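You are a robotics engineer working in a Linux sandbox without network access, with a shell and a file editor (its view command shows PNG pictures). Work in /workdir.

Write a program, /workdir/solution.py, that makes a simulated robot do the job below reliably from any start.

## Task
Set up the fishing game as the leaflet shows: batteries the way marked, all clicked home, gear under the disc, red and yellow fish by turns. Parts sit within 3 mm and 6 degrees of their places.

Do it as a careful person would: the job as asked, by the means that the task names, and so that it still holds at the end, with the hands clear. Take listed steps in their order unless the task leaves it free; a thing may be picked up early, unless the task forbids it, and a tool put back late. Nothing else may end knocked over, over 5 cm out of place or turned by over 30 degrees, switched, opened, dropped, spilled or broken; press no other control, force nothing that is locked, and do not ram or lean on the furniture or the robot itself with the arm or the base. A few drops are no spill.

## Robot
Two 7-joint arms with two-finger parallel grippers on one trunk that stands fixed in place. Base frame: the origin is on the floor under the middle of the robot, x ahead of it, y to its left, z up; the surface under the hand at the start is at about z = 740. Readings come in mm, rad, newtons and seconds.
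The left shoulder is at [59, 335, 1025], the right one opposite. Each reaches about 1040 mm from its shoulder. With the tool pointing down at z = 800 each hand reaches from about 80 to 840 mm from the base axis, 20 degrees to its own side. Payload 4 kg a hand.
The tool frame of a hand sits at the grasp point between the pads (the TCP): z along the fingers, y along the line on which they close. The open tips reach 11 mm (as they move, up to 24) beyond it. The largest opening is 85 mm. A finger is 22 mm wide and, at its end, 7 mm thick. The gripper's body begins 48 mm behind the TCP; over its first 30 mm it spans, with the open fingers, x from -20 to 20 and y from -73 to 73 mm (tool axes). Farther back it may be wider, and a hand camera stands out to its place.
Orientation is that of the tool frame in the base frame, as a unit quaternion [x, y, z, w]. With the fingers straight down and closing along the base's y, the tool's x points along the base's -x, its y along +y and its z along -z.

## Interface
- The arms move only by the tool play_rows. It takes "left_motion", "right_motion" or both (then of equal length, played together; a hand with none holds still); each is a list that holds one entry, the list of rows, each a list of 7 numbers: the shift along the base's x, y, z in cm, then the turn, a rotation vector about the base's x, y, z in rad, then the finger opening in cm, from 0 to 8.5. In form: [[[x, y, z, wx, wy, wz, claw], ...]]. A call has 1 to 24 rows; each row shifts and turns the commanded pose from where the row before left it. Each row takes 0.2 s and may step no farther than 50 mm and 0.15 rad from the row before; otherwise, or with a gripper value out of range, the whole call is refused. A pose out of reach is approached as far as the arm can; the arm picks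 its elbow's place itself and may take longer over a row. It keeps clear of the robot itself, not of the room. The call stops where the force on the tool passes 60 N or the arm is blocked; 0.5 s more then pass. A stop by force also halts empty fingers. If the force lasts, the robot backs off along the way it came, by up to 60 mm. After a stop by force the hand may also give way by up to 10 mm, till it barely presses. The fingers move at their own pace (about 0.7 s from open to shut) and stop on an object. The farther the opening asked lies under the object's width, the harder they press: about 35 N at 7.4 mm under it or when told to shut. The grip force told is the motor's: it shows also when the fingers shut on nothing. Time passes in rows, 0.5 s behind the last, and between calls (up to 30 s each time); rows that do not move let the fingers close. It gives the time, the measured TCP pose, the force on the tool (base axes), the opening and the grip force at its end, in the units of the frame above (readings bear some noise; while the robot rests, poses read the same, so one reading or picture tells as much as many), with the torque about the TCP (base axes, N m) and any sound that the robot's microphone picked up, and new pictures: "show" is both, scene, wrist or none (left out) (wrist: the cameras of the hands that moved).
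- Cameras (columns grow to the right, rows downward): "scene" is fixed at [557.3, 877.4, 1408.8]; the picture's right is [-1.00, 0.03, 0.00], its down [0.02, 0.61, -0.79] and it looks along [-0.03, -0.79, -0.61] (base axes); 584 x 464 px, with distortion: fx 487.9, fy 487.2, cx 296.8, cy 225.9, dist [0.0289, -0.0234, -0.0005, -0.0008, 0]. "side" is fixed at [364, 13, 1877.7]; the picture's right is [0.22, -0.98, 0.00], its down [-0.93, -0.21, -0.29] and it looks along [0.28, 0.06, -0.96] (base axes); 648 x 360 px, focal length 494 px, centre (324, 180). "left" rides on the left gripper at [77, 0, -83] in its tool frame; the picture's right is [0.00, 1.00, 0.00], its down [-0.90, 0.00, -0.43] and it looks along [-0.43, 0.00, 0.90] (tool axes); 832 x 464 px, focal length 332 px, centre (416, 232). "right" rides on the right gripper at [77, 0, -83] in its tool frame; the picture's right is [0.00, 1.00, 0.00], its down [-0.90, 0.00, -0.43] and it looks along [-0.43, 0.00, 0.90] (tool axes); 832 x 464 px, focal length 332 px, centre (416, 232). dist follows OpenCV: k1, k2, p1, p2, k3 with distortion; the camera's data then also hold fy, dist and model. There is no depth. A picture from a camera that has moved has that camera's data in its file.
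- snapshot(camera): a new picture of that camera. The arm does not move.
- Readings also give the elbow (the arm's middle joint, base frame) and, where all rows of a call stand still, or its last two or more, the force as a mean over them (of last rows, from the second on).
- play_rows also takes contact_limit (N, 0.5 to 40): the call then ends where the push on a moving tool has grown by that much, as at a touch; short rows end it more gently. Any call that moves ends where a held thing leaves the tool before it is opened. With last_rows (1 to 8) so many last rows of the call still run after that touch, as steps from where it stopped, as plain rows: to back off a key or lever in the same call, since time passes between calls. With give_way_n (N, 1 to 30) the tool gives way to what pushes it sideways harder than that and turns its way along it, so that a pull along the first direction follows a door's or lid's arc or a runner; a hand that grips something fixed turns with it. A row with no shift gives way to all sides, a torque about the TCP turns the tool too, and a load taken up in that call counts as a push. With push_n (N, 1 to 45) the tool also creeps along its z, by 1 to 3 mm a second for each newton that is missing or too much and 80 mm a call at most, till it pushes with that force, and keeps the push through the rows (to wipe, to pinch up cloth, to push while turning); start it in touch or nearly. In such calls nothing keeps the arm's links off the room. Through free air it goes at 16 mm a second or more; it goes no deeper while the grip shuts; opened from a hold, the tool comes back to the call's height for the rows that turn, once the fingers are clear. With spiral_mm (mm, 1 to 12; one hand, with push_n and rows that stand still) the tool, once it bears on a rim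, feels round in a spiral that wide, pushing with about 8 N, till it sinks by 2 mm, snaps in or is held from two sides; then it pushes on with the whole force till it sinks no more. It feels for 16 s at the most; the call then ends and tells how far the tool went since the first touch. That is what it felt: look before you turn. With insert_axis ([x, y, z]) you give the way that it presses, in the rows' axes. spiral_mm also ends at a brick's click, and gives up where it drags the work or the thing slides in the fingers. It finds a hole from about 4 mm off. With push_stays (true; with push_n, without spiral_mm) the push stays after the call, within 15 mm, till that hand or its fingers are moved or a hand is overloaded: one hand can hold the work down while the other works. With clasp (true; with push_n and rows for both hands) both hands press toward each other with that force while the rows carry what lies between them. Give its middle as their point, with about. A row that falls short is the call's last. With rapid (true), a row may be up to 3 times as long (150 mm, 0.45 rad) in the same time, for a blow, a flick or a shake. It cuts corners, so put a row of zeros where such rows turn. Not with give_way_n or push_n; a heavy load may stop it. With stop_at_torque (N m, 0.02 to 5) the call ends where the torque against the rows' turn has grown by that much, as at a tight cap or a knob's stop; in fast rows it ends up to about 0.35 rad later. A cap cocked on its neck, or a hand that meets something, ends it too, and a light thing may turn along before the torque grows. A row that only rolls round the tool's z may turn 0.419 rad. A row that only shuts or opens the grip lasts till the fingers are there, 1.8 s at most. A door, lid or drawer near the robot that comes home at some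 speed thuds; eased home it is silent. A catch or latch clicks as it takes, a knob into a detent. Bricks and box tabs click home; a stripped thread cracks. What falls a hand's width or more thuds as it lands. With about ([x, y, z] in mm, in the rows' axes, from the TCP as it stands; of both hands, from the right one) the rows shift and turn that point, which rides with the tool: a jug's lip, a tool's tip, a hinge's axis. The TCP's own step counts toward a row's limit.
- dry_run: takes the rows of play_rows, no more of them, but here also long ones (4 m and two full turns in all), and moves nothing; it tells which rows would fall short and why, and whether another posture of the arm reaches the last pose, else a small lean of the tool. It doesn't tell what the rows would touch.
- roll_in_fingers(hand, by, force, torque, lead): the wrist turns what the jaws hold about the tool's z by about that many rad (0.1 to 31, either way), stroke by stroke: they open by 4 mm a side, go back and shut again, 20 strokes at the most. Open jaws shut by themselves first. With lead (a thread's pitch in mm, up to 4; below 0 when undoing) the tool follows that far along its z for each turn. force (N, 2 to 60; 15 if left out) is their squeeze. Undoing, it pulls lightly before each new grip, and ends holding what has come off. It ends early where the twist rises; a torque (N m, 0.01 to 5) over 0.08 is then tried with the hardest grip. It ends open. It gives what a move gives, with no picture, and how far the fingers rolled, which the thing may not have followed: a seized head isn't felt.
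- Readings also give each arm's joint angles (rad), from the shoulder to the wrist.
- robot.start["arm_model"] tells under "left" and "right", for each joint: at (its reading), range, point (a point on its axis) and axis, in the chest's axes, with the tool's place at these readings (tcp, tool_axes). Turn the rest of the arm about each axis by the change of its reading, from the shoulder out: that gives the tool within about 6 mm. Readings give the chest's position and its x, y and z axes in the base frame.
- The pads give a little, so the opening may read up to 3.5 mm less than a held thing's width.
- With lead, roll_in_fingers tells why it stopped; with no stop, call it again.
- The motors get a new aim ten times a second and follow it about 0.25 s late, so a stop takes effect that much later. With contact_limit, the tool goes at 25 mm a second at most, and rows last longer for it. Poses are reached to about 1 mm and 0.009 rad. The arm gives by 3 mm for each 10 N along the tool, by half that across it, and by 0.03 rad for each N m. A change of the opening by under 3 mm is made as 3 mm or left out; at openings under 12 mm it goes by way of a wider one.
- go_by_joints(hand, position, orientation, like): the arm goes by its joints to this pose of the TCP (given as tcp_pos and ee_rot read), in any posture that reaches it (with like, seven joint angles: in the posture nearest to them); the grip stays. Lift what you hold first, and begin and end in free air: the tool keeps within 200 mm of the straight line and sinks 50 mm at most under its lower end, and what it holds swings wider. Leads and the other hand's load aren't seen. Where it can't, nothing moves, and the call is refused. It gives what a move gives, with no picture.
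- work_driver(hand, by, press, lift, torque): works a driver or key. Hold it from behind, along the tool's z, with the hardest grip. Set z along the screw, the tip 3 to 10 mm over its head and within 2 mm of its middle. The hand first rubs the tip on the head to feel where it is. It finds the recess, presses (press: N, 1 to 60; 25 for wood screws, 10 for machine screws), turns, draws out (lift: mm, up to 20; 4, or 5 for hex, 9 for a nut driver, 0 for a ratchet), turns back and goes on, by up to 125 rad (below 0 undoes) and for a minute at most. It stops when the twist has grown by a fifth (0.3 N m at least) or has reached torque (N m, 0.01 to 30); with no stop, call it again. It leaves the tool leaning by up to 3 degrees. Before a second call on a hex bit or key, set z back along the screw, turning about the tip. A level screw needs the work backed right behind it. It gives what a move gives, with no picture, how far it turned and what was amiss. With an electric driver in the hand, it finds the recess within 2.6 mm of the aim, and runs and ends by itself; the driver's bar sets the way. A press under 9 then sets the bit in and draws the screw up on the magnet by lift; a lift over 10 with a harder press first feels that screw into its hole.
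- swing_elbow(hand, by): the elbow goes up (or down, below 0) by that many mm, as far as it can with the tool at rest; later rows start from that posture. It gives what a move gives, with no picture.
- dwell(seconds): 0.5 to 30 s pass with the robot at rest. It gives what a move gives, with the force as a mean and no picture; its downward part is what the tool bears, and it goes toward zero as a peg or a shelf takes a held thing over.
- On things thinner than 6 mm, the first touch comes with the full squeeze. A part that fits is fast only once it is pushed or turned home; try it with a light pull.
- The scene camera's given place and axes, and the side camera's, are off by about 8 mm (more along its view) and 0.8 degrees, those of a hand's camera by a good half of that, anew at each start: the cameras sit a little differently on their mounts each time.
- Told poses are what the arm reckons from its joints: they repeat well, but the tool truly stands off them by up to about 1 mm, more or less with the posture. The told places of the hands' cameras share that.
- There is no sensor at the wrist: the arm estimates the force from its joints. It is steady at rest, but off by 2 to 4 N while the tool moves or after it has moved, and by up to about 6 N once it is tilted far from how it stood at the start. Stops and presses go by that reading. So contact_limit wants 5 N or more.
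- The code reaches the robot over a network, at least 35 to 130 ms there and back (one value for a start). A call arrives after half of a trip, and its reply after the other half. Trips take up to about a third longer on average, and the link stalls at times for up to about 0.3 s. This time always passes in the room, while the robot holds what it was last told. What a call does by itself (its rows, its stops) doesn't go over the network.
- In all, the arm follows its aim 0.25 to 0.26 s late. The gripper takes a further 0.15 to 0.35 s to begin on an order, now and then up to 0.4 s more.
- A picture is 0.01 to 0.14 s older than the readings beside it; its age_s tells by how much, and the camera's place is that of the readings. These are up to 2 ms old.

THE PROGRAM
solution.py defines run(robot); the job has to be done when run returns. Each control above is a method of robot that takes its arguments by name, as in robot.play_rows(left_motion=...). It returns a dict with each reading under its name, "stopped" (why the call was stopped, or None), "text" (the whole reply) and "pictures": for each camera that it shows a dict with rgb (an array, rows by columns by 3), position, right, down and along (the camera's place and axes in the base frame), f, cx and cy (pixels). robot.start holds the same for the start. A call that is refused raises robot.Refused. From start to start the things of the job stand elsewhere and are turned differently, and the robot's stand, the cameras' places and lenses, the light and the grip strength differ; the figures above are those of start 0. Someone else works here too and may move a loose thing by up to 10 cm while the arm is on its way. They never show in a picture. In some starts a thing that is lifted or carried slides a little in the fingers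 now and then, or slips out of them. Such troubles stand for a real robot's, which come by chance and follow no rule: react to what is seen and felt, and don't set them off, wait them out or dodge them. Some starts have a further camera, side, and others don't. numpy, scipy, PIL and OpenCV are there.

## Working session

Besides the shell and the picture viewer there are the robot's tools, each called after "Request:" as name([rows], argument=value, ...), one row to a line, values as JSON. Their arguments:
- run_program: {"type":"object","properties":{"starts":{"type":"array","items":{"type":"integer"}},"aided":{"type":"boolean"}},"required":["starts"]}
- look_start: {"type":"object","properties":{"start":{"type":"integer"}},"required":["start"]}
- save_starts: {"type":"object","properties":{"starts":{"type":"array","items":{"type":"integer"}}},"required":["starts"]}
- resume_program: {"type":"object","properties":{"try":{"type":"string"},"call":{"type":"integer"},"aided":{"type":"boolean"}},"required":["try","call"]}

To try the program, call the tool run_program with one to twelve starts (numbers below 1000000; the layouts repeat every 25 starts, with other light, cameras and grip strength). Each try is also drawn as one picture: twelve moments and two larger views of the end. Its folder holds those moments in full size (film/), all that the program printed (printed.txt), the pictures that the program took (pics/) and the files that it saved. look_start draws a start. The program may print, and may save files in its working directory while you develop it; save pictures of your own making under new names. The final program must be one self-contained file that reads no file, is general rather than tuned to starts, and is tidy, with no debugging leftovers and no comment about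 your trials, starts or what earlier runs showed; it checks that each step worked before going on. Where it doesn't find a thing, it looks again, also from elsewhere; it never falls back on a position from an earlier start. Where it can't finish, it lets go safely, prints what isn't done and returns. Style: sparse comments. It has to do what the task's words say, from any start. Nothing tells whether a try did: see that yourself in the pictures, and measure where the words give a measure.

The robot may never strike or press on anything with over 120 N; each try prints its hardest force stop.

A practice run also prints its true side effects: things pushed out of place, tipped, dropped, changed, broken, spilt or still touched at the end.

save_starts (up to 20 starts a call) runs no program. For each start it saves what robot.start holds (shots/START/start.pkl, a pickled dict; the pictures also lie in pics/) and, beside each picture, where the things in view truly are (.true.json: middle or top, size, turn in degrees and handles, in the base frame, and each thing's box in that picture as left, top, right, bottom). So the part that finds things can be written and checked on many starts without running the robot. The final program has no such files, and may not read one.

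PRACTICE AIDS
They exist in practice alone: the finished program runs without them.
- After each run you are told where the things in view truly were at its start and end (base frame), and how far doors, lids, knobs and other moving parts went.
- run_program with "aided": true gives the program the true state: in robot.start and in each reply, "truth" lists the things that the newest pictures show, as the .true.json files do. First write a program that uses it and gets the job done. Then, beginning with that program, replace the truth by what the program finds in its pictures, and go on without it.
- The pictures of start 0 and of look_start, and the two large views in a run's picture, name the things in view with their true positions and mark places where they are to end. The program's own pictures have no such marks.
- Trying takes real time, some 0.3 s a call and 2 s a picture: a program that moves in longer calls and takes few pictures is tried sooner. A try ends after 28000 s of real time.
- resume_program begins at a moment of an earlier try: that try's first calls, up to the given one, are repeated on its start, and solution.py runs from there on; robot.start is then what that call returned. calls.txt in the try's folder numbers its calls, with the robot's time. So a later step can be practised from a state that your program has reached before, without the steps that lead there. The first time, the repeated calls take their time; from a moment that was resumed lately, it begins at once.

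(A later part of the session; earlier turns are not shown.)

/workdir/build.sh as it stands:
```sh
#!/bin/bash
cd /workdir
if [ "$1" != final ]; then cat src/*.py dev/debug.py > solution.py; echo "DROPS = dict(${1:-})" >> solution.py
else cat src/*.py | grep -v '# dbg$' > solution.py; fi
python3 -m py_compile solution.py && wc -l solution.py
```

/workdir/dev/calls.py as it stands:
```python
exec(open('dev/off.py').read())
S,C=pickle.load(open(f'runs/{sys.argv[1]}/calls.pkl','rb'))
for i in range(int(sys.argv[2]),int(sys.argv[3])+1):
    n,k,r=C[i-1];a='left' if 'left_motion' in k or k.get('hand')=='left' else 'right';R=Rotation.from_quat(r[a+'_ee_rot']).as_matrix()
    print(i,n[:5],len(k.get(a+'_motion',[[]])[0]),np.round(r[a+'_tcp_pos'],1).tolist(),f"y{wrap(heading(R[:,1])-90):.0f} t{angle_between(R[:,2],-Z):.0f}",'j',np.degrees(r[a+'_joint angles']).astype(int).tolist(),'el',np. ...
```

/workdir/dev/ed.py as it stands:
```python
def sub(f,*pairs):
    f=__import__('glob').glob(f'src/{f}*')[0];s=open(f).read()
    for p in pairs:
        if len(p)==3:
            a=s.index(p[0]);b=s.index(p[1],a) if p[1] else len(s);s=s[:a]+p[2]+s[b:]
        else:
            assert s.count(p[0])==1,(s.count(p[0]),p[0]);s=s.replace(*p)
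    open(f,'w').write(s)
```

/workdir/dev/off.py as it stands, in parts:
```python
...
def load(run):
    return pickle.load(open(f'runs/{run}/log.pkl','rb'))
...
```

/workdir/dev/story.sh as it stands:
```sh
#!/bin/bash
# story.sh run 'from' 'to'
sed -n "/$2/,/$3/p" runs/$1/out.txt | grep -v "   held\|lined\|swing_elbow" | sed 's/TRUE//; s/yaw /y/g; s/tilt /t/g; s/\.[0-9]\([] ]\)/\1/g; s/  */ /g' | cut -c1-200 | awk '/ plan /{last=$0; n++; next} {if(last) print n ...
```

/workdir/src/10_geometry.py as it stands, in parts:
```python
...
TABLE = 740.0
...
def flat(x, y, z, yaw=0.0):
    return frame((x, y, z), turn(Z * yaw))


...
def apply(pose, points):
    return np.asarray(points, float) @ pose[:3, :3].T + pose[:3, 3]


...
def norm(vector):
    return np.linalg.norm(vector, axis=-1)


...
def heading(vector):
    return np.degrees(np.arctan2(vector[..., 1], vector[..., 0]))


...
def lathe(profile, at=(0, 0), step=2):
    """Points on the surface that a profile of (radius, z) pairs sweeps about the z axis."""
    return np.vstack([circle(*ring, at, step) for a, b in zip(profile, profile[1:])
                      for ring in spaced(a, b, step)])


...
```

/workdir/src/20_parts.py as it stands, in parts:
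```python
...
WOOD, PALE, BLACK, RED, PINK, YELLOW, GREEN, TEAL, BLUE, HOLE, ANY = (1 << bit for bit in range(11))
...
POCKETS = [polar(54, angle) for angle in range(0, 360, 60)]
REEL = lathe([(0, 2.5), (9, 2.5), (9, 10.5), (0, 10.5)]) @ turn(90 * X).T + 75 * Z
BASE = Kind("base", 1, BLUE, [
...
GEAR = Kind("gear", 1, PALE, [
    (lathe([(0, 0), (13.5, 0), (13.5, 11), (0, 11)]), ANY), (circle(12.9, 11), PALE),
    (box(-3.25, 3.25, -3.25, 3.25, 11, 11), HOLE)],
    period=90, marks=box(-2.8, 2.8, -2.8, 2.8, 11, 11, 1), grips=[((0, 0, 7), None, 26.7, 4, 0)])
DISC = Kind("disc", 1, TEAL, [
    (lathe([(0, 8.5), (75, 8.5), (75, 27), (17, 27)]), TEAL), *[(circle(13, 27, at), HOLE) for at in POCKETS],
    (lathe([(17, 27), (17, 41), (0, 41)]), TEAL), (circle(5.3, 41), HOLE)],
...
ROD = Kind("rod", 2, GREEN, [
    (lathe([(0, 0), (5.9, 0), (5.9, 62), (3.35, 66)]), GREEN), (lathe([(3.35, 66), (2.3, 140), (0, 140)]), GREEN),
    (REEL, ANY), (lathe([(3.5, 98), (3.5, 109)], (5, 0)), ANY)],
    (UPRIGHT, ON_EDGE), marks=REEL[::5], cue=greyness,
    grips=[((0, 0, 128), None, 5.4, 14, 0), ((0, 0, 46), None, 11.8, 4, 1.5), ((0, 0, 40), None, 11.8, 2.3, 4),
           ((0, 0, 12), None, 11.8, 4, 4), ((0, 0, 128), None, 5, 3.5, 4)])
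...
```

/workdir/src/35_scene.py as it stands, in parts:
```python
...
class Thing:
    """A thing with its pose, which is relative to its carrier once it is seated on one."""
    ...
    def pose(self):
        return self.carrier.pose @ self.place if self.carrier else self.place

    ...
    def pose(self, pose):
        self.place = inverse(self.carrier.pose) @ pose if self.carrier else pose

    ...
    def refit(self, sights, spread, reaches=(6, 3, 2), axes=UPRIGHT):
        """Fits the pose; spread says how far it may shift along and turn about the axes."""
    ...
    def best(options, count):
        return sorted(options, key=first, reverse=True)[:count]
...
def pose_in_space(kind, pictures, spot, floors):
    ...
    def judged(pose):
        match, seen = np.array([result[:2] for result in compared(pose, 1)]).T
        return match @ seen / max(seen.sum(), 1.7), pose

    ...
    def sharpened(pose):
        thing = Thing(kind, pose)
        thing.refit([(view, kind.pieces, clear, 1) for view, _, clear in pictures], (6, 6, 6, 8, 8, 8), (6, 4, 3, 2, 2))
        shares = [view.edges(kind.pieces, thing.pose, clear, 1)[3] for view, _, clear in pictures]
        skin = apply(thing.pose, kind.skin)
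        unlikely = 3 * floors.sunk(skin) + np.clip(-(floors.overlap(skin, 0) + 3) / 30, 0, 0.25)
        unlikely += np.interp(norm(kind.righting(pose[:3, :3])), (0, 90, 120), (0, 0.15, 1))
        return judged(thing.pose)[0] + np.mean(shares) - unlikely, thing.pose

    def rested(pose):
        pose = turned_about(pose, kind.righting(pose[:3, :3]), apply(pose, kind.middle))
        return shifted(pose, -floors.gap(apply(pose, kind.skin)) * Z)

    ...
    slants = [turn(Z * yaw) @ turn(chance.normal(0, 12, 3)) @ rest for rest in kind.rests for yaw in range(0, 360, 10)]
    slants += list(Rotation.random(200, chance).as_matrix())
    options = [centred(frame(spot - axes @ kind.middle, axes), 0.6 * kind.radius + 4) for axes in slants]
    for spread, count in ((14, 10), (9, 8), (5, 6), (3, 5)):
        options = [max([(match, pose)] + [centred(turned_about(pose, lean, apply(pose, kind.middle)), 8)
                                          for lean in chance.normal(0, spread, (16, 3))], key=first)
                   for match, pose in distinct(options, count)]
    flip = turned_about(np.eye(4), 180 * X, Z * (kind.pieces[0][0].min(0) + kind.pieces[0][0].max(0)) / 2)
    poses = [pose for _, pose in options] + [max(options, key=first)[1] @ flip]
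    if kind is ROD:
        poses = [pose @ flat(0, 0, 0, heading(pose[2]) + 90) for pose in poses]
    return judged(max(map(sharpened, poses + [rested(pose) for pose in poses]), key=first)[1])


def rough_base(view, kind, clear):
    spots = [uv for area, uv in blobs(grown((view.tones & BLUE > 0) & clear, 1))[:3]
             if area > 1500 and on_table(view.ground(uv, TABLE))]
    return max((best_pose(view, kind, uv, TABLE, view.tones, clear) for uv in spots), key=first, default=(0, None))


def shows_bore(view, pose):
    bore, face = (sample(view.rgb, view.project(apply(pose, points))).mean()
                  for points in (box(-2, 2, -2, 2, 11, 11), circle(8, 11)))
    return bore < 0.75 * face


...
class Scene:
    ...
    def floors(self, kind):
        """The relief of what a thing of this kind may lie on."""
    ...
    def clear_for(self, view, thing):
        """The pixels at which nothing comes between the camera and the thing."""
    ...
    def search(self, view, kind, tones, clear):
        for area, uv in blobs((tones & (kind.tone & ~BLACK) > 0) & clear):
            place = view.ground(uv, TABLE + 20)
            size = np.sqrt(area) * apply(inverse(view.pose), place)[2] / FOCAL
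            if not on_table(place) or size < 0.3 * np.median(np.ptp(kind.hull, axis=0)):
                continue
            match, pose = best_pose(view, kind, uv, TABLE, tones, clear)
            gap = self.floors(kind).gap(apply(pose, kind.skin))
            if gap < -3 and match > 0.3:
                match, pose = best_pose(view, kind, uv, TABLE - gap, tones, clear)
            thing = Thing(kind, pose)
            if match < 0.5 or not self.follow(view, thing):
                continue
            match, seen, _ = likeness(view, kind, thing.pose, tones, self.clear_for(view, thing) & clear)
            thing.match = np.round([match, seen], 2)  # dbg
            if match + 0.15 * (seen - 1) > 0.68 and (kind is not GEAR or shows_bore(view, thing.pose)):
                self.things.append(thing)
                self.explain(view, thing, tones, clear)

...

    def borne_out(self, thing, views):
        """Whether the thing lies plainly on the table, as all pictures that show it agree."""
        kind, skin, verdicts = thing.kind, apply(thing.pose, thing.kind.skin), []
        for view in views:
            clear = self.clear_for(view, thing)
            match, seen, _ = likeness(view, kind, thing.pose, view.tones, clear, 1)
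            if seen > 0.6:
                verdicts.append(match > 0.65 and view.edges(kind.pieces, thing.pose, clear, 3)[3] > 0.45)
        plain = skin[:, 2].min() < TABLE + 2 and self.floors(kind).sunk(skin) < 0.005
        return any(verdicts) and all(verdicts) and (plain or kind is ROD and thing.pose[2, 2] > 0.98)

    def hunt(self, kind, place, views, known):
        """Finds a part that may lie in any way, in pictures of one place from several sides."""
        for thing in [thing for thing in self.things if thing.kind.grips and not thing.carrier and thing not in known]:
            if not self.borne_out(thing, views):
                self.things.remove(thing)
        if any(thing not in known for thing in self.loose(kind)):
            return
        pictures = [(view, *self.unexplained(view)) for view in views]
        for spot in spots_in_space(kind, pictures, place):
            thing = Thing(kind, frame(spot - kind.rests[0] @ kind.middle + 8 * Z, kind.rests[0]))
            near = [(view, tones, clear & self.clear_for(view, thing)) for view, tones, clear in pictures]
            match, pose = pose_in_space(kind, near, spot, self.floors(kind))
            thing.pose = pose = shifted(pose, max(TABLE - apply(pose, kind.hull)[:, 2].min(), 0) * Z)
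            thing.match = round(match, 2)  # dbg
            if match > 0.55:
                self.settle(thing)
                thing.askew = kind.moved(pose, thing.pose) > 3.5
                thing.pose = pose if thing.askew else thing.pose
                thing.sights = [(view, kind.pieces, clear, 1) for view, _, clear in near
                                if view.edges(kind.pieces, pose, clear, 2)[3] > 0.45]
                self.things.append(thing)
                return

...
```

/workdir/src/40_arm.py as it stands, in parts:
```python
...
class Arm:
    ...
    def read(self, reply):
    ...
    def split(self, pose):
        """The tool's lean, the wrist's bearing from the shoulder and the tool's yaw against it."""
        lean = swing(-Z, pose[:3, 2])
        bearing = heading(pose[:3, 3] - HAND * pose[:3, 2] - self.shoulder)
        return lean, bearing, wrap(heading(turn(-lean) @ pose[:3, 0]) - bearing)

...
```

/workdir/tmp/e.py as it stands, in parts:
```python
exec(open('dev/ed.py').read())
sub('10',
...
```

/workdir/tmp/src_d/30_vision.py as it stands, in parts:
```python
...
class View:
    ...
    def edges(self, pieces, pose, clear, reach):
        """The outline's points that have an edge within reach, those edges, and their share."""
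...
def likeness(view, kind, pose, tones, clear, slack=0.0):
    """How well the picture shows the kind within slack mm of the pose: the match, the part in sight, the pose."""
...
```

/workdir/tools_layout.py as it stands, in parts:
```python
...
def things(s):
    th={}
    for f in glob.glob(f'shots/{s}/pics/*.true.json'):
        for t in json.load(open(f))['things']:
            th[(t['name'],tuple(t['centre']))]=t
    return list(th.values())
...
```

```bash
cd /workdir && export OMP_NUM_THREADS=1 OPENBLAS_NUM_THREADS=1; python - <<'EOF'
exec(open('dev/ed.py').read())
sub('35',
('    poses = [pose for _, pose in options] + [max','def rough_base','''    best = max((sharpened(trial) for _, pose in options for trial in (pose, rested(pose))), key=first)
    return judged(max(best, sharpened(best[1] @ flip), sharpened(rested(best[1] @ flip)), key=first)[1])


'''),
('''        thing = Thing(kind, pose)
        thing.refit([(view, kind.pieces, clear, 1) for''','''        thing = Thing(kind, pose @ flat(0, 0, 0, heading(pose[2]) + 90) if kind is ROD else pose)
        thing.refit([(view, kind.pieces, clear, 1) for'''),
('(0, 90, 120), (0, 0.15, 1))\n','(0, 90, 120), (0, 0.15, 1)) + 0.05 * (pose[2, 2] < -0.5)\n'),
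('    def borne_out(','        if any(thing not in known','''    def verdicts(self, thing, views):
        """For each picture that has the thing's place in sight, whether it bears the pose out."""
        for view in views:
            clear = self.clear_for(view, thing)
            match, seen, _ = likeness(view, thing.kind, thing.pose, view.tones, clear, 1)
            if seen > 0.6:
                yield match > 0.65 and view.edges(thing.kind.pieces, thing.pose, clear, 3)[3] > 0.45

    def hunt(self, kind, place, views, known):
        """Finds a part that may lie in any way, in pictures of one place from several sides."""
        for thing in [thing for thing in self.things if thing.kind.grips and not thing.carrier]:
            skin, verdicts = apply(thing.pose, thing.kind.skin), list(self.verdicts(thing, views))
            plain = skin[:, 2].min() < TABLE + 2 or thing.kind is ROD and thing.pose[2, 2] > 0.98
            sunk = self.floors(thing.kind).sunk(skin)
            if thing in known:
                if sunk > 0.1 and not all(verdicts):
                    self.things.remove(thing)
            elif not (plain and sunk < 0.005 and verdicts and all(verdicts)):
                self.things.remove(thing)
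'''),
('''            if match + 0.15 * (seen - 1) > 0.68 and (kind is not GEAR or shows_bore(view, thing.pose)):
                self.things''','''            if kind is GEAR and not shows_bore(view, thing.pose):
                continue
            if match + 0.15 * (seen - 1) > 0.68 and self.floors(kind).sunk(apply(thing.pose, kind.skin)) < 0.3:
                self.things'''),
)
EOF
(timeout 570 python dev/rehunt.py '017*' '016*' '015*' > tmp/d1.txt 2>&1 &) ; timeout 570 python dev/rehunt.py '018*' | grep "rod\|cover\|cap\|16 batt" | cut -c1-170; sleep 30; cut -c1-150 tmp/d1.txt
```

```text
start304 130 rod 15s 0.94 False [ 558. -250.  756.] t90 d [-0.8 -0.3  1.8] true tilt 90
start304 150 rod 14s 0.9 False [543.  70. 745.] t66 d [-2.   0.4  4.1] true tilt 67
start311 60 cover 24s 0.93 False [ 671. -128.  755.] t18 d [-1.1  0.3  0.2] true tilt 18
start311 106 hub cap 9s 0.95 True [ 513. -200.  760.] t172 d [-0.6 -0.9  1.8] true tilt 170
start311 300 rod 0s
start311 307 rod 15s 0.83 False [434. 156. 746.] t90 d [ 1.2  1.4 -1.1] true tilt 90
start311 318 rod 0s
start311 332 rod 15s 0.93 False [693.  92. 746.] t85 d [ 0.1 -0.3  3.2] true tilt 86
start313 16 battery 8s 0.79 False [ 496. -309.  753.] t90 d [-0.7 -0.2 -0.2] true tilt 123
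start313 55 cover 0s
start313 198 rod 13s 0.87 False [ 736. -313.  746.] t90 d [-0.2  0.1 -2.1] true tilt 90
start200 58 disc 16s 0.98 False [610. 218. 740.] t0 d [-0.3  0.1  0.5] true tilt 0
start200 117 rod 13s 0.94 False [ 716. -244.  756.] t90 d [-0.5 -0.1  2.7] true tilt 90
start200 163 rod 0s
start222 107 red fish 0s
start302 17 battery 7s 0.78 False [ 644. -464.  764.] t180 d [-0.5 -0.3 -1. ] true tilt 92
start302 52 cover 0s
start302 75 disc 17s 0.97 True [563. 113. 744.] t3 d [ 0.2 -0.4  2.4] true tilt 3
start302 88 hub cap 10s 0.82 False [ 509. -149.  788.] t68 d [-0.  -0.4  2.1] true tilt 68
start302 134 red fish 8s 0.91 False [586. 115. 751.] t88 d [ 0.  -0.1  0.1] true tilt 90
start305 24 battery 8s 0.77 False [ 647. -250.  759.] t73 d [ 1.4  0.3 -0.8] true tilt 79
start305 39 cover 21s 0.95 True [ 513. -436.  743.] t3 d [ 0.5 -0.2  2.6] true tilt 0
start305 59 disc 20s 0.98 False [555.  95. 765.] t19 d [ 0.5 -0.1  9. ] true tilt 19
start305 65 disc 0s
start305 79 hub cap 8s 0.87 False [ 785. -355.  740.] t0 d [-0.1 -1.3  0. ] true tilt 0
start305 123 yellow fish 8s 0.94 False [600. 114. 751.] t88 d [0.2 0.6 0.1] true tilt 90
start305 145 rod 15s 0.79 False [ 671. -335.  750.] t0 d [ 2.  -0.7 -0.1] true tilt 0
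start305 191 rod 14s 0.87 False [412.   2. 746.] t90 d [-0.6 -1.6 -2.1] true tilt 90
start309 24 battery 8s 0.84 False [ 681. -162.  753.] t90 d [ 0.7  0.1 -0.2] true tilt 147
start309 40 cover 22s 0.98 True [ 557. -271.  750.] t5 d [-0.2  0.1 -0.9] true tilt 3
start309 80 cover 0s
start309 128 hub cap 9s 0.86 False [805.   9. 740.] t0 d [-0.1  0.5  0. ] true tilt 0
start309 144 red fish 8s 0.9 False [526. 297. 751.] t88 d [-0.9 -0.2  0.1] true tilt 90
start309 174 red fish 8s 0.83 False [459. -52. 790.] t0 d [-0.8  0.7 -0.4] true tilt 0
start309 206 yellow fish 7s 0.93 False [608. 217. 751.] t88 d [ 0.1 -0.1  0.1] true tilt 90
start309 219 yellow fish 6s 0.93 False [717. 391. 751.] t88 d [-0.5  0.9  0.1] true tilt 90
start309 254 rod 0s
start309 271 rod 13s 0.9 False [ 792. -237.  746.] t84 d [-0.1 -0.3  3.8] true tilt 86
```

```bash
cd /workdir && python - <<'EOF'
exec(open('dev/ed.py').read())
sub('20',
('REEL = lathe','PLATE = lathe([(0, 8.5), (75, 8.5), (75, 27), (17, 27)])\nPLATE[(norm(PLATE[:, None, :2] - POCKETS).min(1) < 13.5) & (PLATE[:, 2] > 12), 2] = 12\nREEL = lathe'),
('(lathe([(0, 8.5), (75, 8.5), (75, 27), (17, 27)]), TEAL)','(PLATE, TEAL)'))
EOF
./build.sh "{'*':0.6,'rod':1,'cover':1,'hub cap':1}"
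```

```text
2030 solution.py
```

Request:
run_program(starts=[325,328,331], aided=true)

```text
start 325: the program ran to its end; ended at 1637 s after 567 calls; force stops 0; side effects: none; picture: runs/019_start325/film.png
truly, at the start (base frame, mm): fishing game base middle [660.0, 32.0, 776.0], turned -1.0 degrees; drive gear middle [548.0, -182.0, 745.0], turned 152.0 degrees; pond disc middle [531.0, 251.0, 760.0], turned -56.0 degrees; red toy fish middle [705.0, 252.0, 760.0], turned -62.0 degrees; yellow toy fish middle [750.0, 196.0, 760.0], turned -113.0 degrees; red toy fish middle [691.0, 395.0, 760.0], turned -59.0 degrees; yellow toy fish middle [539.0, 475.0, 760.0], turned -135.0 degrees; red toy fish middle [748.0, 367.0, 760.0], turned 152.0 degrees; yellow toy fish middle [848.0, 415.0, 760.0], turned 150.0 degrees; toy fishing rod middle [715.0, -208.0, 820.0], turned -88.0 degrees; toy fishing rod middle [716.0, -264.0, 820.0], turned -88.0 degrees; round battery middle [739.0, -425.0, 753.0], turned 21.0 degrees; round battery middle [717.0, -345.0, 753.0], turned -37.0 degrees; battery cover middle [803.0, -195.0, 758.0], turned 108.0 degrees; hub cap middle [894.0, -238.0, 749.0], turned -29.0 degrees; parts holder middle [664.0, -238.0, 760.0], turned -88.0 degrees
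truly, at the end (base frame, mm): fishing game base middle [660.0, 32.0, 776.0], turned -1.0 degrees; drive gear middle [676.0, 31.0, 765.0], turned -180.0 degrees; pond disc middle [619.0, 32.0, 783.0], turned -61.0 degrees; red toy fish middle [673.0, 31.0, 795.0], turned -2.0 degrees; yellow toy fish middle [565.0, 33.0, 795.0], turned -1.0 degrees; red toy fish middle [592.0, -13.0, 795.0], turned -7.0 degrees; yellow toy fish middle [647.0, 77.0, 795.0], turned -13.0 degrees; red toy fish middle [593.0, 79.0, 795.0], turned -2.0 degrees; yellow toy fish middle [645.0, -16.0, 795.0], turned 113.0 degrees; toy fishing rod middle [766.0, 91.0, 830.0], turned -4.0 degrees; toy fishing rod middle [763.0, -32.0, 830.0], turned -178.0 degrees; round battery middle [751.0, 45.0, 773.0], turned -1.0 degrees; round battery middle [750.0, 15.0, 773.0], turned 0.0 degrees; battery cover middle [750.0, 30.0, 786.0], turned 179.0 degrees; hub cap middle [618.0, 32.0, 814.0], turned -30.0 degrees; parts holder middle [664.0, -238.0, 760.0], turned -88.0 degrees
Trying again: the battery has slipped out of the fingers.
Trying again: the battery has slipped out of the fingers.
Trying again: the cover has slipped out of the fingers.
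Trying again: the cover does not go in.
Trying again: the gear cannot be lined up as it is held.
Trying again: the disc has slipped out of the fingers.
Trying again: the hub cap has slipped out of the fingers.
Trying again: the red fish has slipped out of the fingers.
Trying again: the red fish has slipped out of the fingers.
Trying again: the red fish cannot be lined up as it is held.
Trying again: the red fish has slipped out of the fingers.
Trying again: the yellow fish has slipped out of the fingers.
Trying again: no hand can take the rod.
Trying again: the rod has slipped out of the fingers.
Trying again: the rod has slipped out of the fingers.
The red fish does not sit in its place.

start 328: the program ran to its end; ended at 1903 s after 714 calls; force stops 0; side effects: none; picture: runs/019_start328/film.png
truly, at the start (base frame, mm): fishing game base middle [465.0, -192.0, 776.0], turned 14.0 degrees; drive gear middle [662.0, -123.0, 745.0], turned 75.0 degrees; pond disc middle [404.0, 84.0, 760.0], turned -156.0 degrees; red toy fish middle [777.0, -76.0, 760.0], turned 116.0 degrees; yellow toy fish middle [719.0, 29.0, 760.0], turned -134.0 degrees; red toy fish middle [787.0, 176.0, 760.0], turned 96.0 degrees; yellow toy fish middle [433.0, 234.0, 760.0], turned -54.0 degrees; red toy fish middle [506.0, 241.0, 760.0], turned -47.0 degrees; yellow toy fish middle [721.0, 259.0, 760.0], turned -48.0 degrees; toy fishing rod middle [665.0, -374.0, 820.0], turned -85.0 degrees; toy fishing rod middle [670.0, -430.0, 820.0], turned -85.0 degrees; round battery middle [727.0, -253.0, 753.0], turned -26.0 degrees; round battery middle [650.0, -12.0, 753.0], turned -52.0 degrees; battery cover middle [677.0, -514.0, 758.0], turned -95.0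 degrees; hub cap middle [901.0, -389.0, 749.0], turned 128.0 degrees; parts holder middle [616.0, -406.0, 760.0], turned -85.0 degrees
truly, at the end (base frame, mm): fishing game base middle [465.0, -192.0, 776.0], turned 14.0 degrees; drive gear middle [481.0, -188.0, 765.0], turned 104.0 degrees; pond disc middle [425.0, -202.0, 783.0], turned -164.0 degrees; red toy fish middle [412.0, -255.0, 795.0], turned 19.0 degrees; yellow toy fish middle [463.0, -241.0, 795.0], turned 27.0 degrees; red toy fish middle [386.0, -166.0, 795.0], turned 17.0 degrees; yellow toy fish middle [373.0, -217.0, 795.0], turned 15.0 degrees; red toy fish middle [477.0, -188.0, 795.0], turned 16.0 degrees; yellow toy fish middle [439.0, -151.0, 795.0], turned 15.0 degrees; toy fishing rod middle [552.0, -106.0, 830.0], turned 29.0 degrees; toy fishing rod middle [583.0, -231.0, 830.0], turned 21.0 degrees; round battery middle [720.0, -152.0, 753.0], turned 2.0 degrees; round battery middle [714.0, -56.0, 753.0], turned -80.0 degrees; battery cover middle [553.0, -170.0, 786.0], turned -166.0 degrees; hub cap middle [425.0, -202.0, 814.0], turned -38.0 degrees; parts holder middle [616.0, -406.0, 760.0], turned -85.0 degrees
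ht arm stopped short.
Trying again: the right arm stopped short.
Trying again: the right arm stopped short.
Trying again: the right arm stopped short.
Trying again: the right arm stopped short.
Trying again: the right arm refused a move.
Trying again: the right arm refused a move.
Trying again: the right arm refused a move.
Trying again: the right arm refused a move.
Trying again: the right arm refused a move.
Trying again: the right arm refused a move.
Trying again: the right arm refused a move.
Trying again: the right arm refused a move.
Trying again: the right arm refused a move.
Trying again: the right arm refused a move.
Trying again: the right arm stopped short.
Trying again: the right arm stopped short.
Trying again: the right arm refused a move.
Trying again: the right arm refused a move.
Trying again: the right arm stopped short.
Trying again: the battery has slipped out of the fingers.
Trying again: the battery has slipped out of the fingers.
Trying again: the right arm stopped short.
Trying again: the right arm stopped short.
Trying again: the right arm refused a move.
Trying again: the right arm refused a move.
Trying again: the right arm refused a move.
Trying again: the right arm refused a move.
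Trying again: the right arm refused a move.
Trying again: the right arm refused a move.
Trying again: the right arm refused a move.
Trying again: the cover has slipped out of the fingers.
Trying again: the right arm stopped short.
Trying again: the right arm stopped short.
Trying again: the right arm stopped short.
Trying again: the right arm stopped short.
Trying again: the right arm stopped short.
Trying again: the right arm stopped short.
Trying again: the right arm stopped short.
Trying again: the right arm stopped short.
Trying again: the disc has slipped out of the fingers.
Trying again: the disc is not between the fingers.
Trying again: the hub cap has slipped out of the fingers.
The hub cap does not sit in its place.
Trying again: the fingers did not close on the hub cap.
Trying again: the right arm stopped short.
Trying again: the hub cap cannot be lined up as it is held.
Trying again: the hub cap cannot be lined up as it is held.
Trying again: the red fish has slipped out of the fingers.
The red fish does not sit in its place.
Trying again: the yellow fish has slipped out of the fingers.
Trying again: the rod has slipped out of the fingers.
Trying again: the rod has slipped out of the fingers.
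Stopped: gave up. Not fitted: battery, battery.

start 331: the program ran to its end; ended at 1344 s after 496 calls; force stops 0; side effects: none; picture: runs/019_start331/film.png
truly, at the start (base frame, mm): fishing game base middle [541.0, 12.0, 776.0], turned 171.0 degrees; drive gear middle [696.0, -363.0, 745.0], turned -2.0 degrees; pond disc middle [585.0, 305.0, 760.0], turned -73.0 degrees; red toy fish middle [759.0, 191.0, 760.0], turned -107.0 degrees; yellow toy fish middle [722.0, 261.0, 760.0], turned 98.0 degrees; red toy fish middle [828.0, 269.0, 760.0], turned 112.0 degrees; yellow toy fish middle [328.0, 280.0, 760.0], turned -65.0 degrees; red toy fish middle [580.0, 485.0, 760.0], turned 174.0 degrees; yellow toy fish middle [723.0, 395.0, 760.0], turned -55.0 degrees; toy fishing rod middle [579.0, -211.0, 820.0], turned -117.0 degrees; toy fishing rod middle [553.0, -261.0, 820.0], turned -117.0 degrees; round battery middle [818.0, -300.0, 753.0], turned 168.0 degrees; round battery middle [751.0, -382.0, 753.0], turned -99.0 degrees; battery cover middle [713.0, -236.0, 758.0], turned 180.0 degrees; hub cap middle [609.0, -334.0, 749.0], turned 63.0 degrees; parts holder middle [520.0, -213.0, 760.0], turned -117.0 degrees
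truly, at the end (base frame, mm): fishing game base middle [542.0, 12.0, 776.0], turned 171.0 degrees; drive gear middle [526.0, 15.0, 765.0], turned -9.0 degrees; pond disc middle [583.0, 5.0, 783.0], turned -70.0 degrees; red toy fish middle [618.0, 47.0, 795.0], turned 170.0 degrees; yellow toy fish middle [549.0, -36.0, 795.0], turned 173.0 degrees; red toy fish middle [602.0, -46.0, 795.0], turned 171.0 degrees; yellow toy fish middle [565.0, 55.0, 795.0], turned 166.0 degrees; red toy fish middle [530.0, 14.0, 795.0], turned 168.0 degrees; yellow toy fish middle [637.0, -4.0, 795.0], turned 174.0 degrees; toy fishing rod middle [428.0, -32.0, 830.0], turned -161.0 degrees; toy fishing rod middle [448.0, 94.0, 830.0], turned -136.0 degrees; round battery middle [455.0, 42.0, 773.0], turned 172.0 degrees; round battery middle [450.0, 12.0, 773.0], turned 171.0 degrees; battery cover middle [453.0, 27.0, 786.0], turned 171.0 degrees; hub cap middle [583.0, 5.0, 814.0], turned -77.0 degrees; parts holder middle [520.0, -213.0, 760.0], turned -117.0 degrees
Trying again: the battery has slipped out of the fingers.
Trying again: the battery has slipped out of the fingers.
Trying again: the cover has slipped out of the fingers.
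Trying again: the gear has slipped out of the fingers.
Trying again: the hub cap has slipped out of the fingers.
Trying again: the hub cap has slipped out of the fingers.
Trying again: the red fish has slipped out of the fingers.
Trying again: the yellow fish has slipped out of the fingers.
Trying again: the yellow fish has slipped out of the fingers.
Trying again: the yellow fish has slipped out of the fingers.
Trying again: the rod has slipped out of the fingers.
Trying again: the rod has slipped out of the fingers.
```

```bash
cd /workdir; grep -n "STOP\|go_by" runs/019_start328/out.txt | cut -c1-210 | head -12; dev/story.sh 019_start328 'plan' ' p30 ' 24 | grep -v scene | cut -c1-180
```

```text
18:100s p13 c31    go_by_joints [123. -38.  85.  98.  37.  88. 138.]
79:222s p19 c91    go_by_joints [123. -37.  85.  97.  36.  88. 138.]
84:231s p19 c96    go_by_joints [175. -60. 100.  58.  60.  97. 127.]
92:264s p24 c111    STOP stopped in row 5 (left hand): the held thing left the tool; the commanded pose is now the measured one
144:431s p41 c180    go_by_joints [123. -38.  85.  98.  37.  88. 138.]
181:587s p59 c233    go_by_joints [123. -38.  85.  98.  37.  87. 138.]
189:609s p61 c243    go_by_joints [123. -38.  85.  98.  37.  88. 139.]
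194:625s p61 c249    go_by_joints [123. -37.  85.  98.  37.  88. 138.]
202:648s p63 c259    go_by_joints [123. -38.  85.  98.  37.  88. 138.]
210:672s p64 c269    go_by_joints [123. -37.  85.  98.  37.  88. 138.]
218:694s p66 c279    go_by_joints [123. -37.  85.  98.  37.  88. 138.]
226:718s p67 c289    go_by_joints [123. -37.  85.  98.  37.  87. 138.]
1x 47s p9 c14 plan battery 0 (0.2s) right w 25 [ 728 -253 772] y154 t0 -> seat [ 548 -155 802] y-166 t0 | thing [ 728 -253 752] y-26 t90 d[ 1 -0 -0] y-26 t0
2x 68s p11 c18 plan battery 0 (0.1s) right w 25 [ 727 -252 772] y154 t0 -> seat [ 547 -155 802. ] y-166 t0 | thing [ 727 -252 752] y-26 t90 d[ 0 0 -0] y-26 t0
77s p13 c23 took w 25.7
77s p13 c23 INJECT battery
83s p13 c25 TROUBLE in line_up the battery has slipped out of the fingers [ 602 -157 838] y-174 t0 w 16.8
100s p13 c31 go_by_joints [123. -38. 85. 98. 37. 88. 138.]
130s p17 c40 HUNT battery [ 602. -158. 819.] (0s) [0 1. ] askew False [ 720. -151 752] y2 t90 d[-0. 0 -0] y2 t40
1x 130s p17 c40 plan battery 0 (0.1s) right w 25 [ 720. -151 772] y-178 t0 -> seat [ 548 -155 802] y-166 t0 | thing [ 720. -151 752] y2 t90 d[-0. 0 -0] y2 t40
135s p18 c41 TEXT right hand out of reach, approached as far as the arm can: row 15 (row 15: joint 1 at its end (1 is at the shoulder); short by 11 mm and 0.14 rad)
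135s p18 c41 TROUBLE in approach the right arm stopped short [ 711 -154 855] y174 t0 w 39.3
137s p18 c42 TEXT right hand out of reach, approached as far as the arm can: row 2 (row 2: joint 1 at its end (1 is at the shoulder); short by 17 mm and 0 rad)
137s p18 c42 TROUBLE in recover the right arm stopped short [ 711 -156 865] y174 t0 w 39.3
138s p18 c43 TEXT right hand out of reach, approached as far as the arm can: row 2 (row 2: joint 1 at its end (1 is at the shoulder); short by 11 mm and 0.017 rad)
138s p18 c43 TROUBLE in recover the right arm stopped short [ 712 -158 877] y174 t1 w 39.3
139s p18 c44 TEXT right hand out of reach, approached as far as the arm can: row 2 (row 2: joint 1 at its end (1 is at the shoulder); short by 22 mm and 0.017 rad)
139s p18 c44 TROUBLE in recover the right arm stopped short [ 713. -160 888] y173 t1 w 39.3
141s p18 c45 TEXT right hand out of reach, approached as far as the arm can: row 2 (row 2: joint 1 at its end (1 is at the shoulder); short by 11 mm and 0.017 rad)
141s p18 c45 TROUBLE in recover the right arm stopped short [ 713. -162 899] y173 t1 w 39.3
145s p18 c48 TEXT right hand out of reach, approached as far as the arm can: row 2 (row 2: joint 1 at its end (1 is at the shoulder); short by 15 mm and 0 rad)
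145s p18 c48 TROUBLE in recover the right arm refused a move [ 712 -165 913] y173 t1 w 70.4
149s p18 c51 TEXT right hand out of reach, approached as far as the arm can: row 2 (row 2: joint 1 at its end (1 is at the shoulder); short by 14 mm and 0 rad)
149s p18 c51 TROUBLE in recover the right arm refused a move [ 712 -166 920] y173 t1 w 70.4
```

```bash
cd /workdir && python dev/calls.py 019_start328 0 34 | cut -c1-150; python - <<'EOF'
import pickle,numpy as np
np.set_printoptions(precision=0,suppress=True,linewidth=200)
s=pickle.load(open('shots/0/start.pkl','rb'))
for n in('left','right'):
    m=s['arm_model'][n];print(n,type(m),list(m) if isinstance(m,dict) else '')
print(s['arm_model']['right'])
for i in range(0,25,2):
    s=pickle.load(open(f'shots/{i}/start.pkl','rb'));print(i,np.degrees(s['left_joint angles']),np.degrees(s['right_joint angles']))
EOF
```

```text
0 play_ 18 [420.4, -510.0, 980.2] y-90 t0 j [-35, 17, -11, 99, 3, 63, 113] el [156, -405, 1427] F [2, 0, 1] w 16.0  
1 play_ 14 [579.6, 359.5, 1019.9] y90 t0 j [-8, 30, -8, 70, 4, 79, 90] el [271, 366, 1387] F [1, -1, 1] w 85.2  
2 play_ 15 [579.6, -360.2, 1020.9] y-90 t0 j [145, -39, 122, 72, 32, 85, 70] el [284, -468, 1353] F [0, 2, 2] w 85.2  
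3 play_ 6 [419.4, -509.6, 980.0] y-90 t0 j [105, -27, 114, 101, 26, 68, 91] el [124, -509, 1401] F [4, 0, 3] w 85.2  
4 play_ 24 [579.6, 230.7, 1020.2] y-90 t0 j [28, 33, 31, 69, -16, 81, -88] el [268, 227, 1376] F [0, 0, 0] w 85.2  
5 play_ 2 [579.7, 230.8, 1020.1] y-90 t0 j [27, 33, 31, 69, -16, 81, -88] el [268, 227, 1376] F [0, 0, 0] w 85.2  
6 play_ 14 [461.9, -186.0, 934.6] y-90 t0 j [60, 54, 26, 41, -21, 86, -132] el [236, 33, 1265] F [-1, -2, -2] w 85.2  
7 play_ 24 [455.0, -193.1, 934.3] y97 t0 j [51, 54, -3, 40, 3, 85, 28] el [277, 65, 1269] F [-2, -1, -1] w 85.2  
8 play_ 3 [454.5, -194.2, 934.8] y90 t0 j [51, 54, -5, 39, 4, 85, 35] el [279, 65, 1268] F [0, 0, -1] w 85.2  
9 play_ 18 [419.6, 510.3, 979.8] y90 t0 j [-19, 16, 9, 99, -3, 63, 120] el [172, 376, 1428] F [2, -1, 0] w 85.2  
10 play_ 24 [573.5, -241.0, 1019.0] y97 t0 j [163, -35, 135, 71, 24, 81, -108] el [295, -382, 1370] F [1, -1, 1] w 85.2  
11 play_ 3 [579.9, -229.9, 1020.2] y90 t0 j [165, -36, 135, 69, 24, 82, -116] el [303, -377, 1366] F [0, -1, 2] w 85.2  
12 play_ 6 [463.4, -199.4, 935.3] y90 t0 j [161, -28, 130, 101, 24, 60, -129] el [253, -379, 1396] F [2, 1, 3] w 85.2  
13 play_ 24 [464.3, -179.8, 935.6] y-90 t0 j [152, -56, 87, 100, 56, 85, 17] el [374, -482, 1261] F [2, -2, 1] w 85.2  
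14 play_ 2 [464.2, -180.0, 935.7] y-90 t0 j [152, -56, 87, 100, 56, 85, 17] el [373, -482, 1261] F [2, -2, 1] w 85.2  
15 play_ 20 [728.1, -253.1, 854.4] y154 t0 j [168, -69, 119, 44, 54, 86, -51] el [446, -394, 1180] F [0, -2, 3] w 39.3  
16 swing 0 [728.2, -253.4, 855.1] y154 t0 j [173, -63, 144, 43, 31, 79, -43] el [434, -354, 1217] F [1, -2, 1] w 39.3  each, approached as far as the 
17 play_ 3 [727.3, -253.1, 855.1] y154 t0 j [173, -63, 144, 44, 31, 79, -43] el [433, -354, 1218] F [2, -1, 1] w 39.3  
18 play_ 5 [726.8, -253.1, 827.2] y154 t0 j [171, -65, 139, 46, 37, 77, -46] el [440, -368, 1202] F [1, -1, 2] w 39.3  
19 play_ 4 [726.3, -253.3, 807.8] y154 t0 j [171, -66, 139, 47, 37, 75, -46] el [444, -370, 1194] F [0, -1, 3] w 39.3  
20 play_ 10 [727.0, -253.0, 772.4] y154 t0 j [171, -69, 140, 48, 39, 71, -48] el [451, -370, 1176] F [0, -1, 4] w 39.3  
21 play_ 3 [727.0, -253.1, 772.6] y154 t0 j [171, -69, 140, 48, 39, 72, -48] el [451, -370, 1176] F [0, -1, 4] w 25.7  
22 play_ 3 [727.0, -253.1, 772.6] y154 t0 j [171, -69, 140, 48, 39, 72, -48] el [451, -370, 1176] F [0, -1, 4] w 25.7  
23 play_ 5 [727.0, -253.6, 808.8] y154 t0 j [171, -67, 138, 47, 39, 75, -47] el [444, -370, 1192] F [1, -2, -1] w 25.7  
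24 play_ 14 [602.8, -157.5, 838.7] y-174 t0 j [168, -58, 122, 77, 50, 70, -44] el [413, -387, 1248] F [0, -1, 2] w 16.8 injected 
25 play_ 14 [602.8, -157.5, 838.7] y-174 t0 j [168, -58, 122, 77, 50, 70, -44] el [413, -387, 1248] F [0, -1, 2] w 16.8 injected 
26 play_ 8 [603.2, -156.8, 909.9] y-174 t0 j [168, -54, 118, 72, 46, 78, -41] el [394, -385, 1275] F [0, -1, 1] w 16.8  
27 swing 0 [603.3, -156.7, 910.2] y-174 t0 j [174, -46, 138, 72, 30, 71, -30] el [365, -340, 1315] F [2, 0, 1] w 16.8  each, approached as far as the 
28 play_ 24 [451.6, -300.2, 1039.6] y-21 t1 j [130, -45, 79, 95, 44, 93, 107] el [259, -550, 1323] F [1, 0, 3] w 70.4  
29 play_ 3 [430.5, -320.1, 1039.6] y0 t1 j [127, -50, 72, 97, 46, 98, 125] el [262, -577, 1299] F [1, -2, 3] w 70.4  
30 swing 0 [430.8, -320.1, 1039.8] y0 t1 j [136, -13, 128, 97, 10, 74, 169] el [140, -384, 1435] F [0, -1, 2] w 70.4  each, approached as far as the a
31 go_by 0 [430.8, -320.1, 1039.4] y0 t1 j [123, -37, 84, 97, 36, 87, 138] el [207, -536, 1361] F [1, 0, 1] w 70.4  
32 play_ 12 [602.7, -156.5, 961.9] y0 t0 j [167, -55, 108, 66, 51, 89, 132] el [396, -392, 1270] F [-1, -2, 2] w 70.4  
33 swing 0 [602.7, -156.8, 962.2] y0 t0 j [175, -44, 137, 66, 28, 79, 145] el [352, -337, 1328] F [0, -2, 1] w 70.4  each, approached as far as the ar
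34 play_ 5 [602.7, -157.0, 962.3] y0 t0 j [175, -44, 137, 66, 28, 79, 145] el [352, -337, 1328] F [0, -2, 1] w 70.4  
left <class 'dict'> ['at', 'range', 'point', 'axis', 'slides', 'tcp', 'tool_axes']
right <class 'dict'> ['at', 'range', 'point', 'axis', 'slides', 'tcp', 'tool_axes']
{'at': [-0.30665, 0.57264, -0.97913, 1.45316, 0.47438, 1.36904, 2.44835], 'range': [[-3.05433, 3.05433], [-2.19911, 2.19911], [-3.05433, 3.05433], [0.03491, 2.53073], [-3.05433, 3.05433], [-2.04204, 2.04204], [-3.05433, 3.05433]], 'point': [[60.0, -330.0, -128.4], [58.4, -335.1, 0.0], [165.1, -375.6, 176.8], [270.7, -405.3, 356.5], [424.5, -270.1, 317.4], [504.2, -203.6, 296.0], [503.6, -203.3, 128.6]], 'axis': [[0.0, 0.0, 1.0], [0.3019, 0.9533, 0.0], [-0.5166, 0.1636, -0.8405], [-0.4967, 0.7423, 0.4498], [-0.7533, -0.6261, 0.2014], [-0.6388, 0.7694, 0.0026], [0.0025, -0.0013, 1.0]], 'slides': [False, False, False, False, False, False, False], 'tcp': [503.3, -203.1, -13.5], 'tool_axes': [[-1.0, 0.0004, 0.0025], [0.0004, 1.0, 0.0013], [-0.0025, 0.0013, -1.0]]}
0 [ -8.  20. -25.  90.   9.  72. 161.] [-18.  33. -56.  83.  27.  78. 140.]
2 [  6.  19. -29.  82.   9.  82. 144.] [  30.   27.   54.   89.  -22.   76. -154.]
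4 [ 12.  18. -23.  79.   7.  84. 146.] [-35.  39. -64.  83.  36.  79. 150.]
6 [-14.  31. -51.  81.  25.  79. 142.] [-31.  33. -71.  85.  32.  84. 140.]
8 [  7.  34. -33.  71.  18.  80. 142.] [-39.  39. -67.  85.  36.  79. 151.]
10 [ -1.  33. -40.  76.  21.  78. 141.] [-18.  30. -54.  81.  24.  81. 144.]
12 [-16.  30. -52.  82.  24.  79. 144.] [-14.  31. -51.  81.  25.  79. 142.]
14 [ -3.  13. -30.  90.   6.  79. 152.] [-27.  43. -63.  78.  37.  81. 145.]
16 [  9.  19. -26.  83.   8.  81. 145.] [-18.  31. -52.  88.  25.  74. 143.]
18 [  8.  18. -25.  85.   7.  79. 146.] [-29.  22. -72.  87.  21.  86. 138.]
20 [-52.  32. -86.  90.  31.  88. 145.] [ -2.  19. -39.  85.  12.  81. 143.]
22 [ -5.  19. -22.  86.   7.  76. 162.] [-30.  34. -68.  89.  32.  79. 139.]
24 [-15.  28. -46.  84.  20.  77. 147.] [-36.  31. -75.  82.  30.  90. 143.]
```

```bash
cd /workdir && python - <<'EOF'
import pickle,numpy as np,glob
np.set_printoptions(precision=0,suppress=True,linewidth=200)
S={}
for f in glob.glob('shots/*/start.pkl'): S[int(f.split('/')[1])]=pickle.load(open(f,'rb'))
for f in glob.glob('runs/*/calls.pkl'):
    try: S[int(f.split('start')[1].split('/')[0])]=pickle.load(open(f,'rb'))[0]
    except Exception as e: pass
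print(len(S))
for i,s in sorted(S.items()):
    for n in ('left','right'):
        j=np.degrees(s[n+'_joint angles'])
        if j[1]<15 or abs(j[0])>45 or abs(j[2])>80 or j[6]<0 or i%25==3: print(i,n,j,np.array(s[n+'_tcp_pos']))
EOF
```

```text
51
2 right [  30.   27.   54.   89.  -22.   76. -154.] [ 508. -368. 1010.]
3 left [  2.  33. -38.  73.  20.  81. 142.] [ 527.  134. 1021.]
3 right [-38.  39. -68.  82.  36.  82. 150.] [ 529. -337. 1006.]
5 left [ -0.  14. -31.  83.   7.  85. 149.] [ 427.  170. 1096.]
7 left [ -5.  10. -30.  89.   5.  82. 155.] [ 412.  204. 1087.]
13 right [-45.  39. -87.  93.  39.  86. 135.] [ 455. -298. 1030.]
14 left [ -3.  13. -30.  90.   6.  79. 152.] [ 418.  190. 1068.]
19 right [  48.   27.   74.   93.  -27.   80. -151.] [ 474. -336. 1028.]
20 left [-52.  32. -86.  90.  31.  88. 145.] [ 439.  321. 1069.]
21 right [-39.  36. -81.  87.  35.  87. 138.] [ 470. -274. 1047.]
114 left [ -28.   23.   20.   78.   -8.   80. -132.] [ 422.  637. 1045.]
114 right [  28.   35.   53.   77.  -28.   81. -156.] [ 569. -341. 1003.]
119 right [-43.  33. -83.  86.  33.  89. 142.] [ 458. -292. 1072.]
200 right [ -33.    6.    8.   98.   -1.   77. -138.] [ 326. -555. 1063.]
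203 left [  3.  34. -36.  75.  20.  77. 141.] [ 527.  131. 1000.]
203 right [-46.  34. -85.  87.  33.  89. 142.] [ 453. -300. 1070.]
210 right [-43.  37. -85.  90.  37.  87. 137.] [ 460. -289. 1044.]
302 right [-45.  31. -82.  84.  30.  91. 145.] [ 454. -299. 1088.]
304 right [-52.  33. -90.  88.  33.  91. 144.] [ 437. -323. 1083.]
305 right [ -51.    5.   -4.   93.    0.   83. -133.] [ 294. -584. 1095.]
313 right [-48.  34. -87.  88.  34.  90. 142.] [ 448. -307. 1072.]
328 left [  6.  34. -30.  76.  17.  74. 143.] [529. 124. 984.]
328 right [118. -34.  81.  92.  34.  94. 144.] [ 426. -338. 1092.]
```

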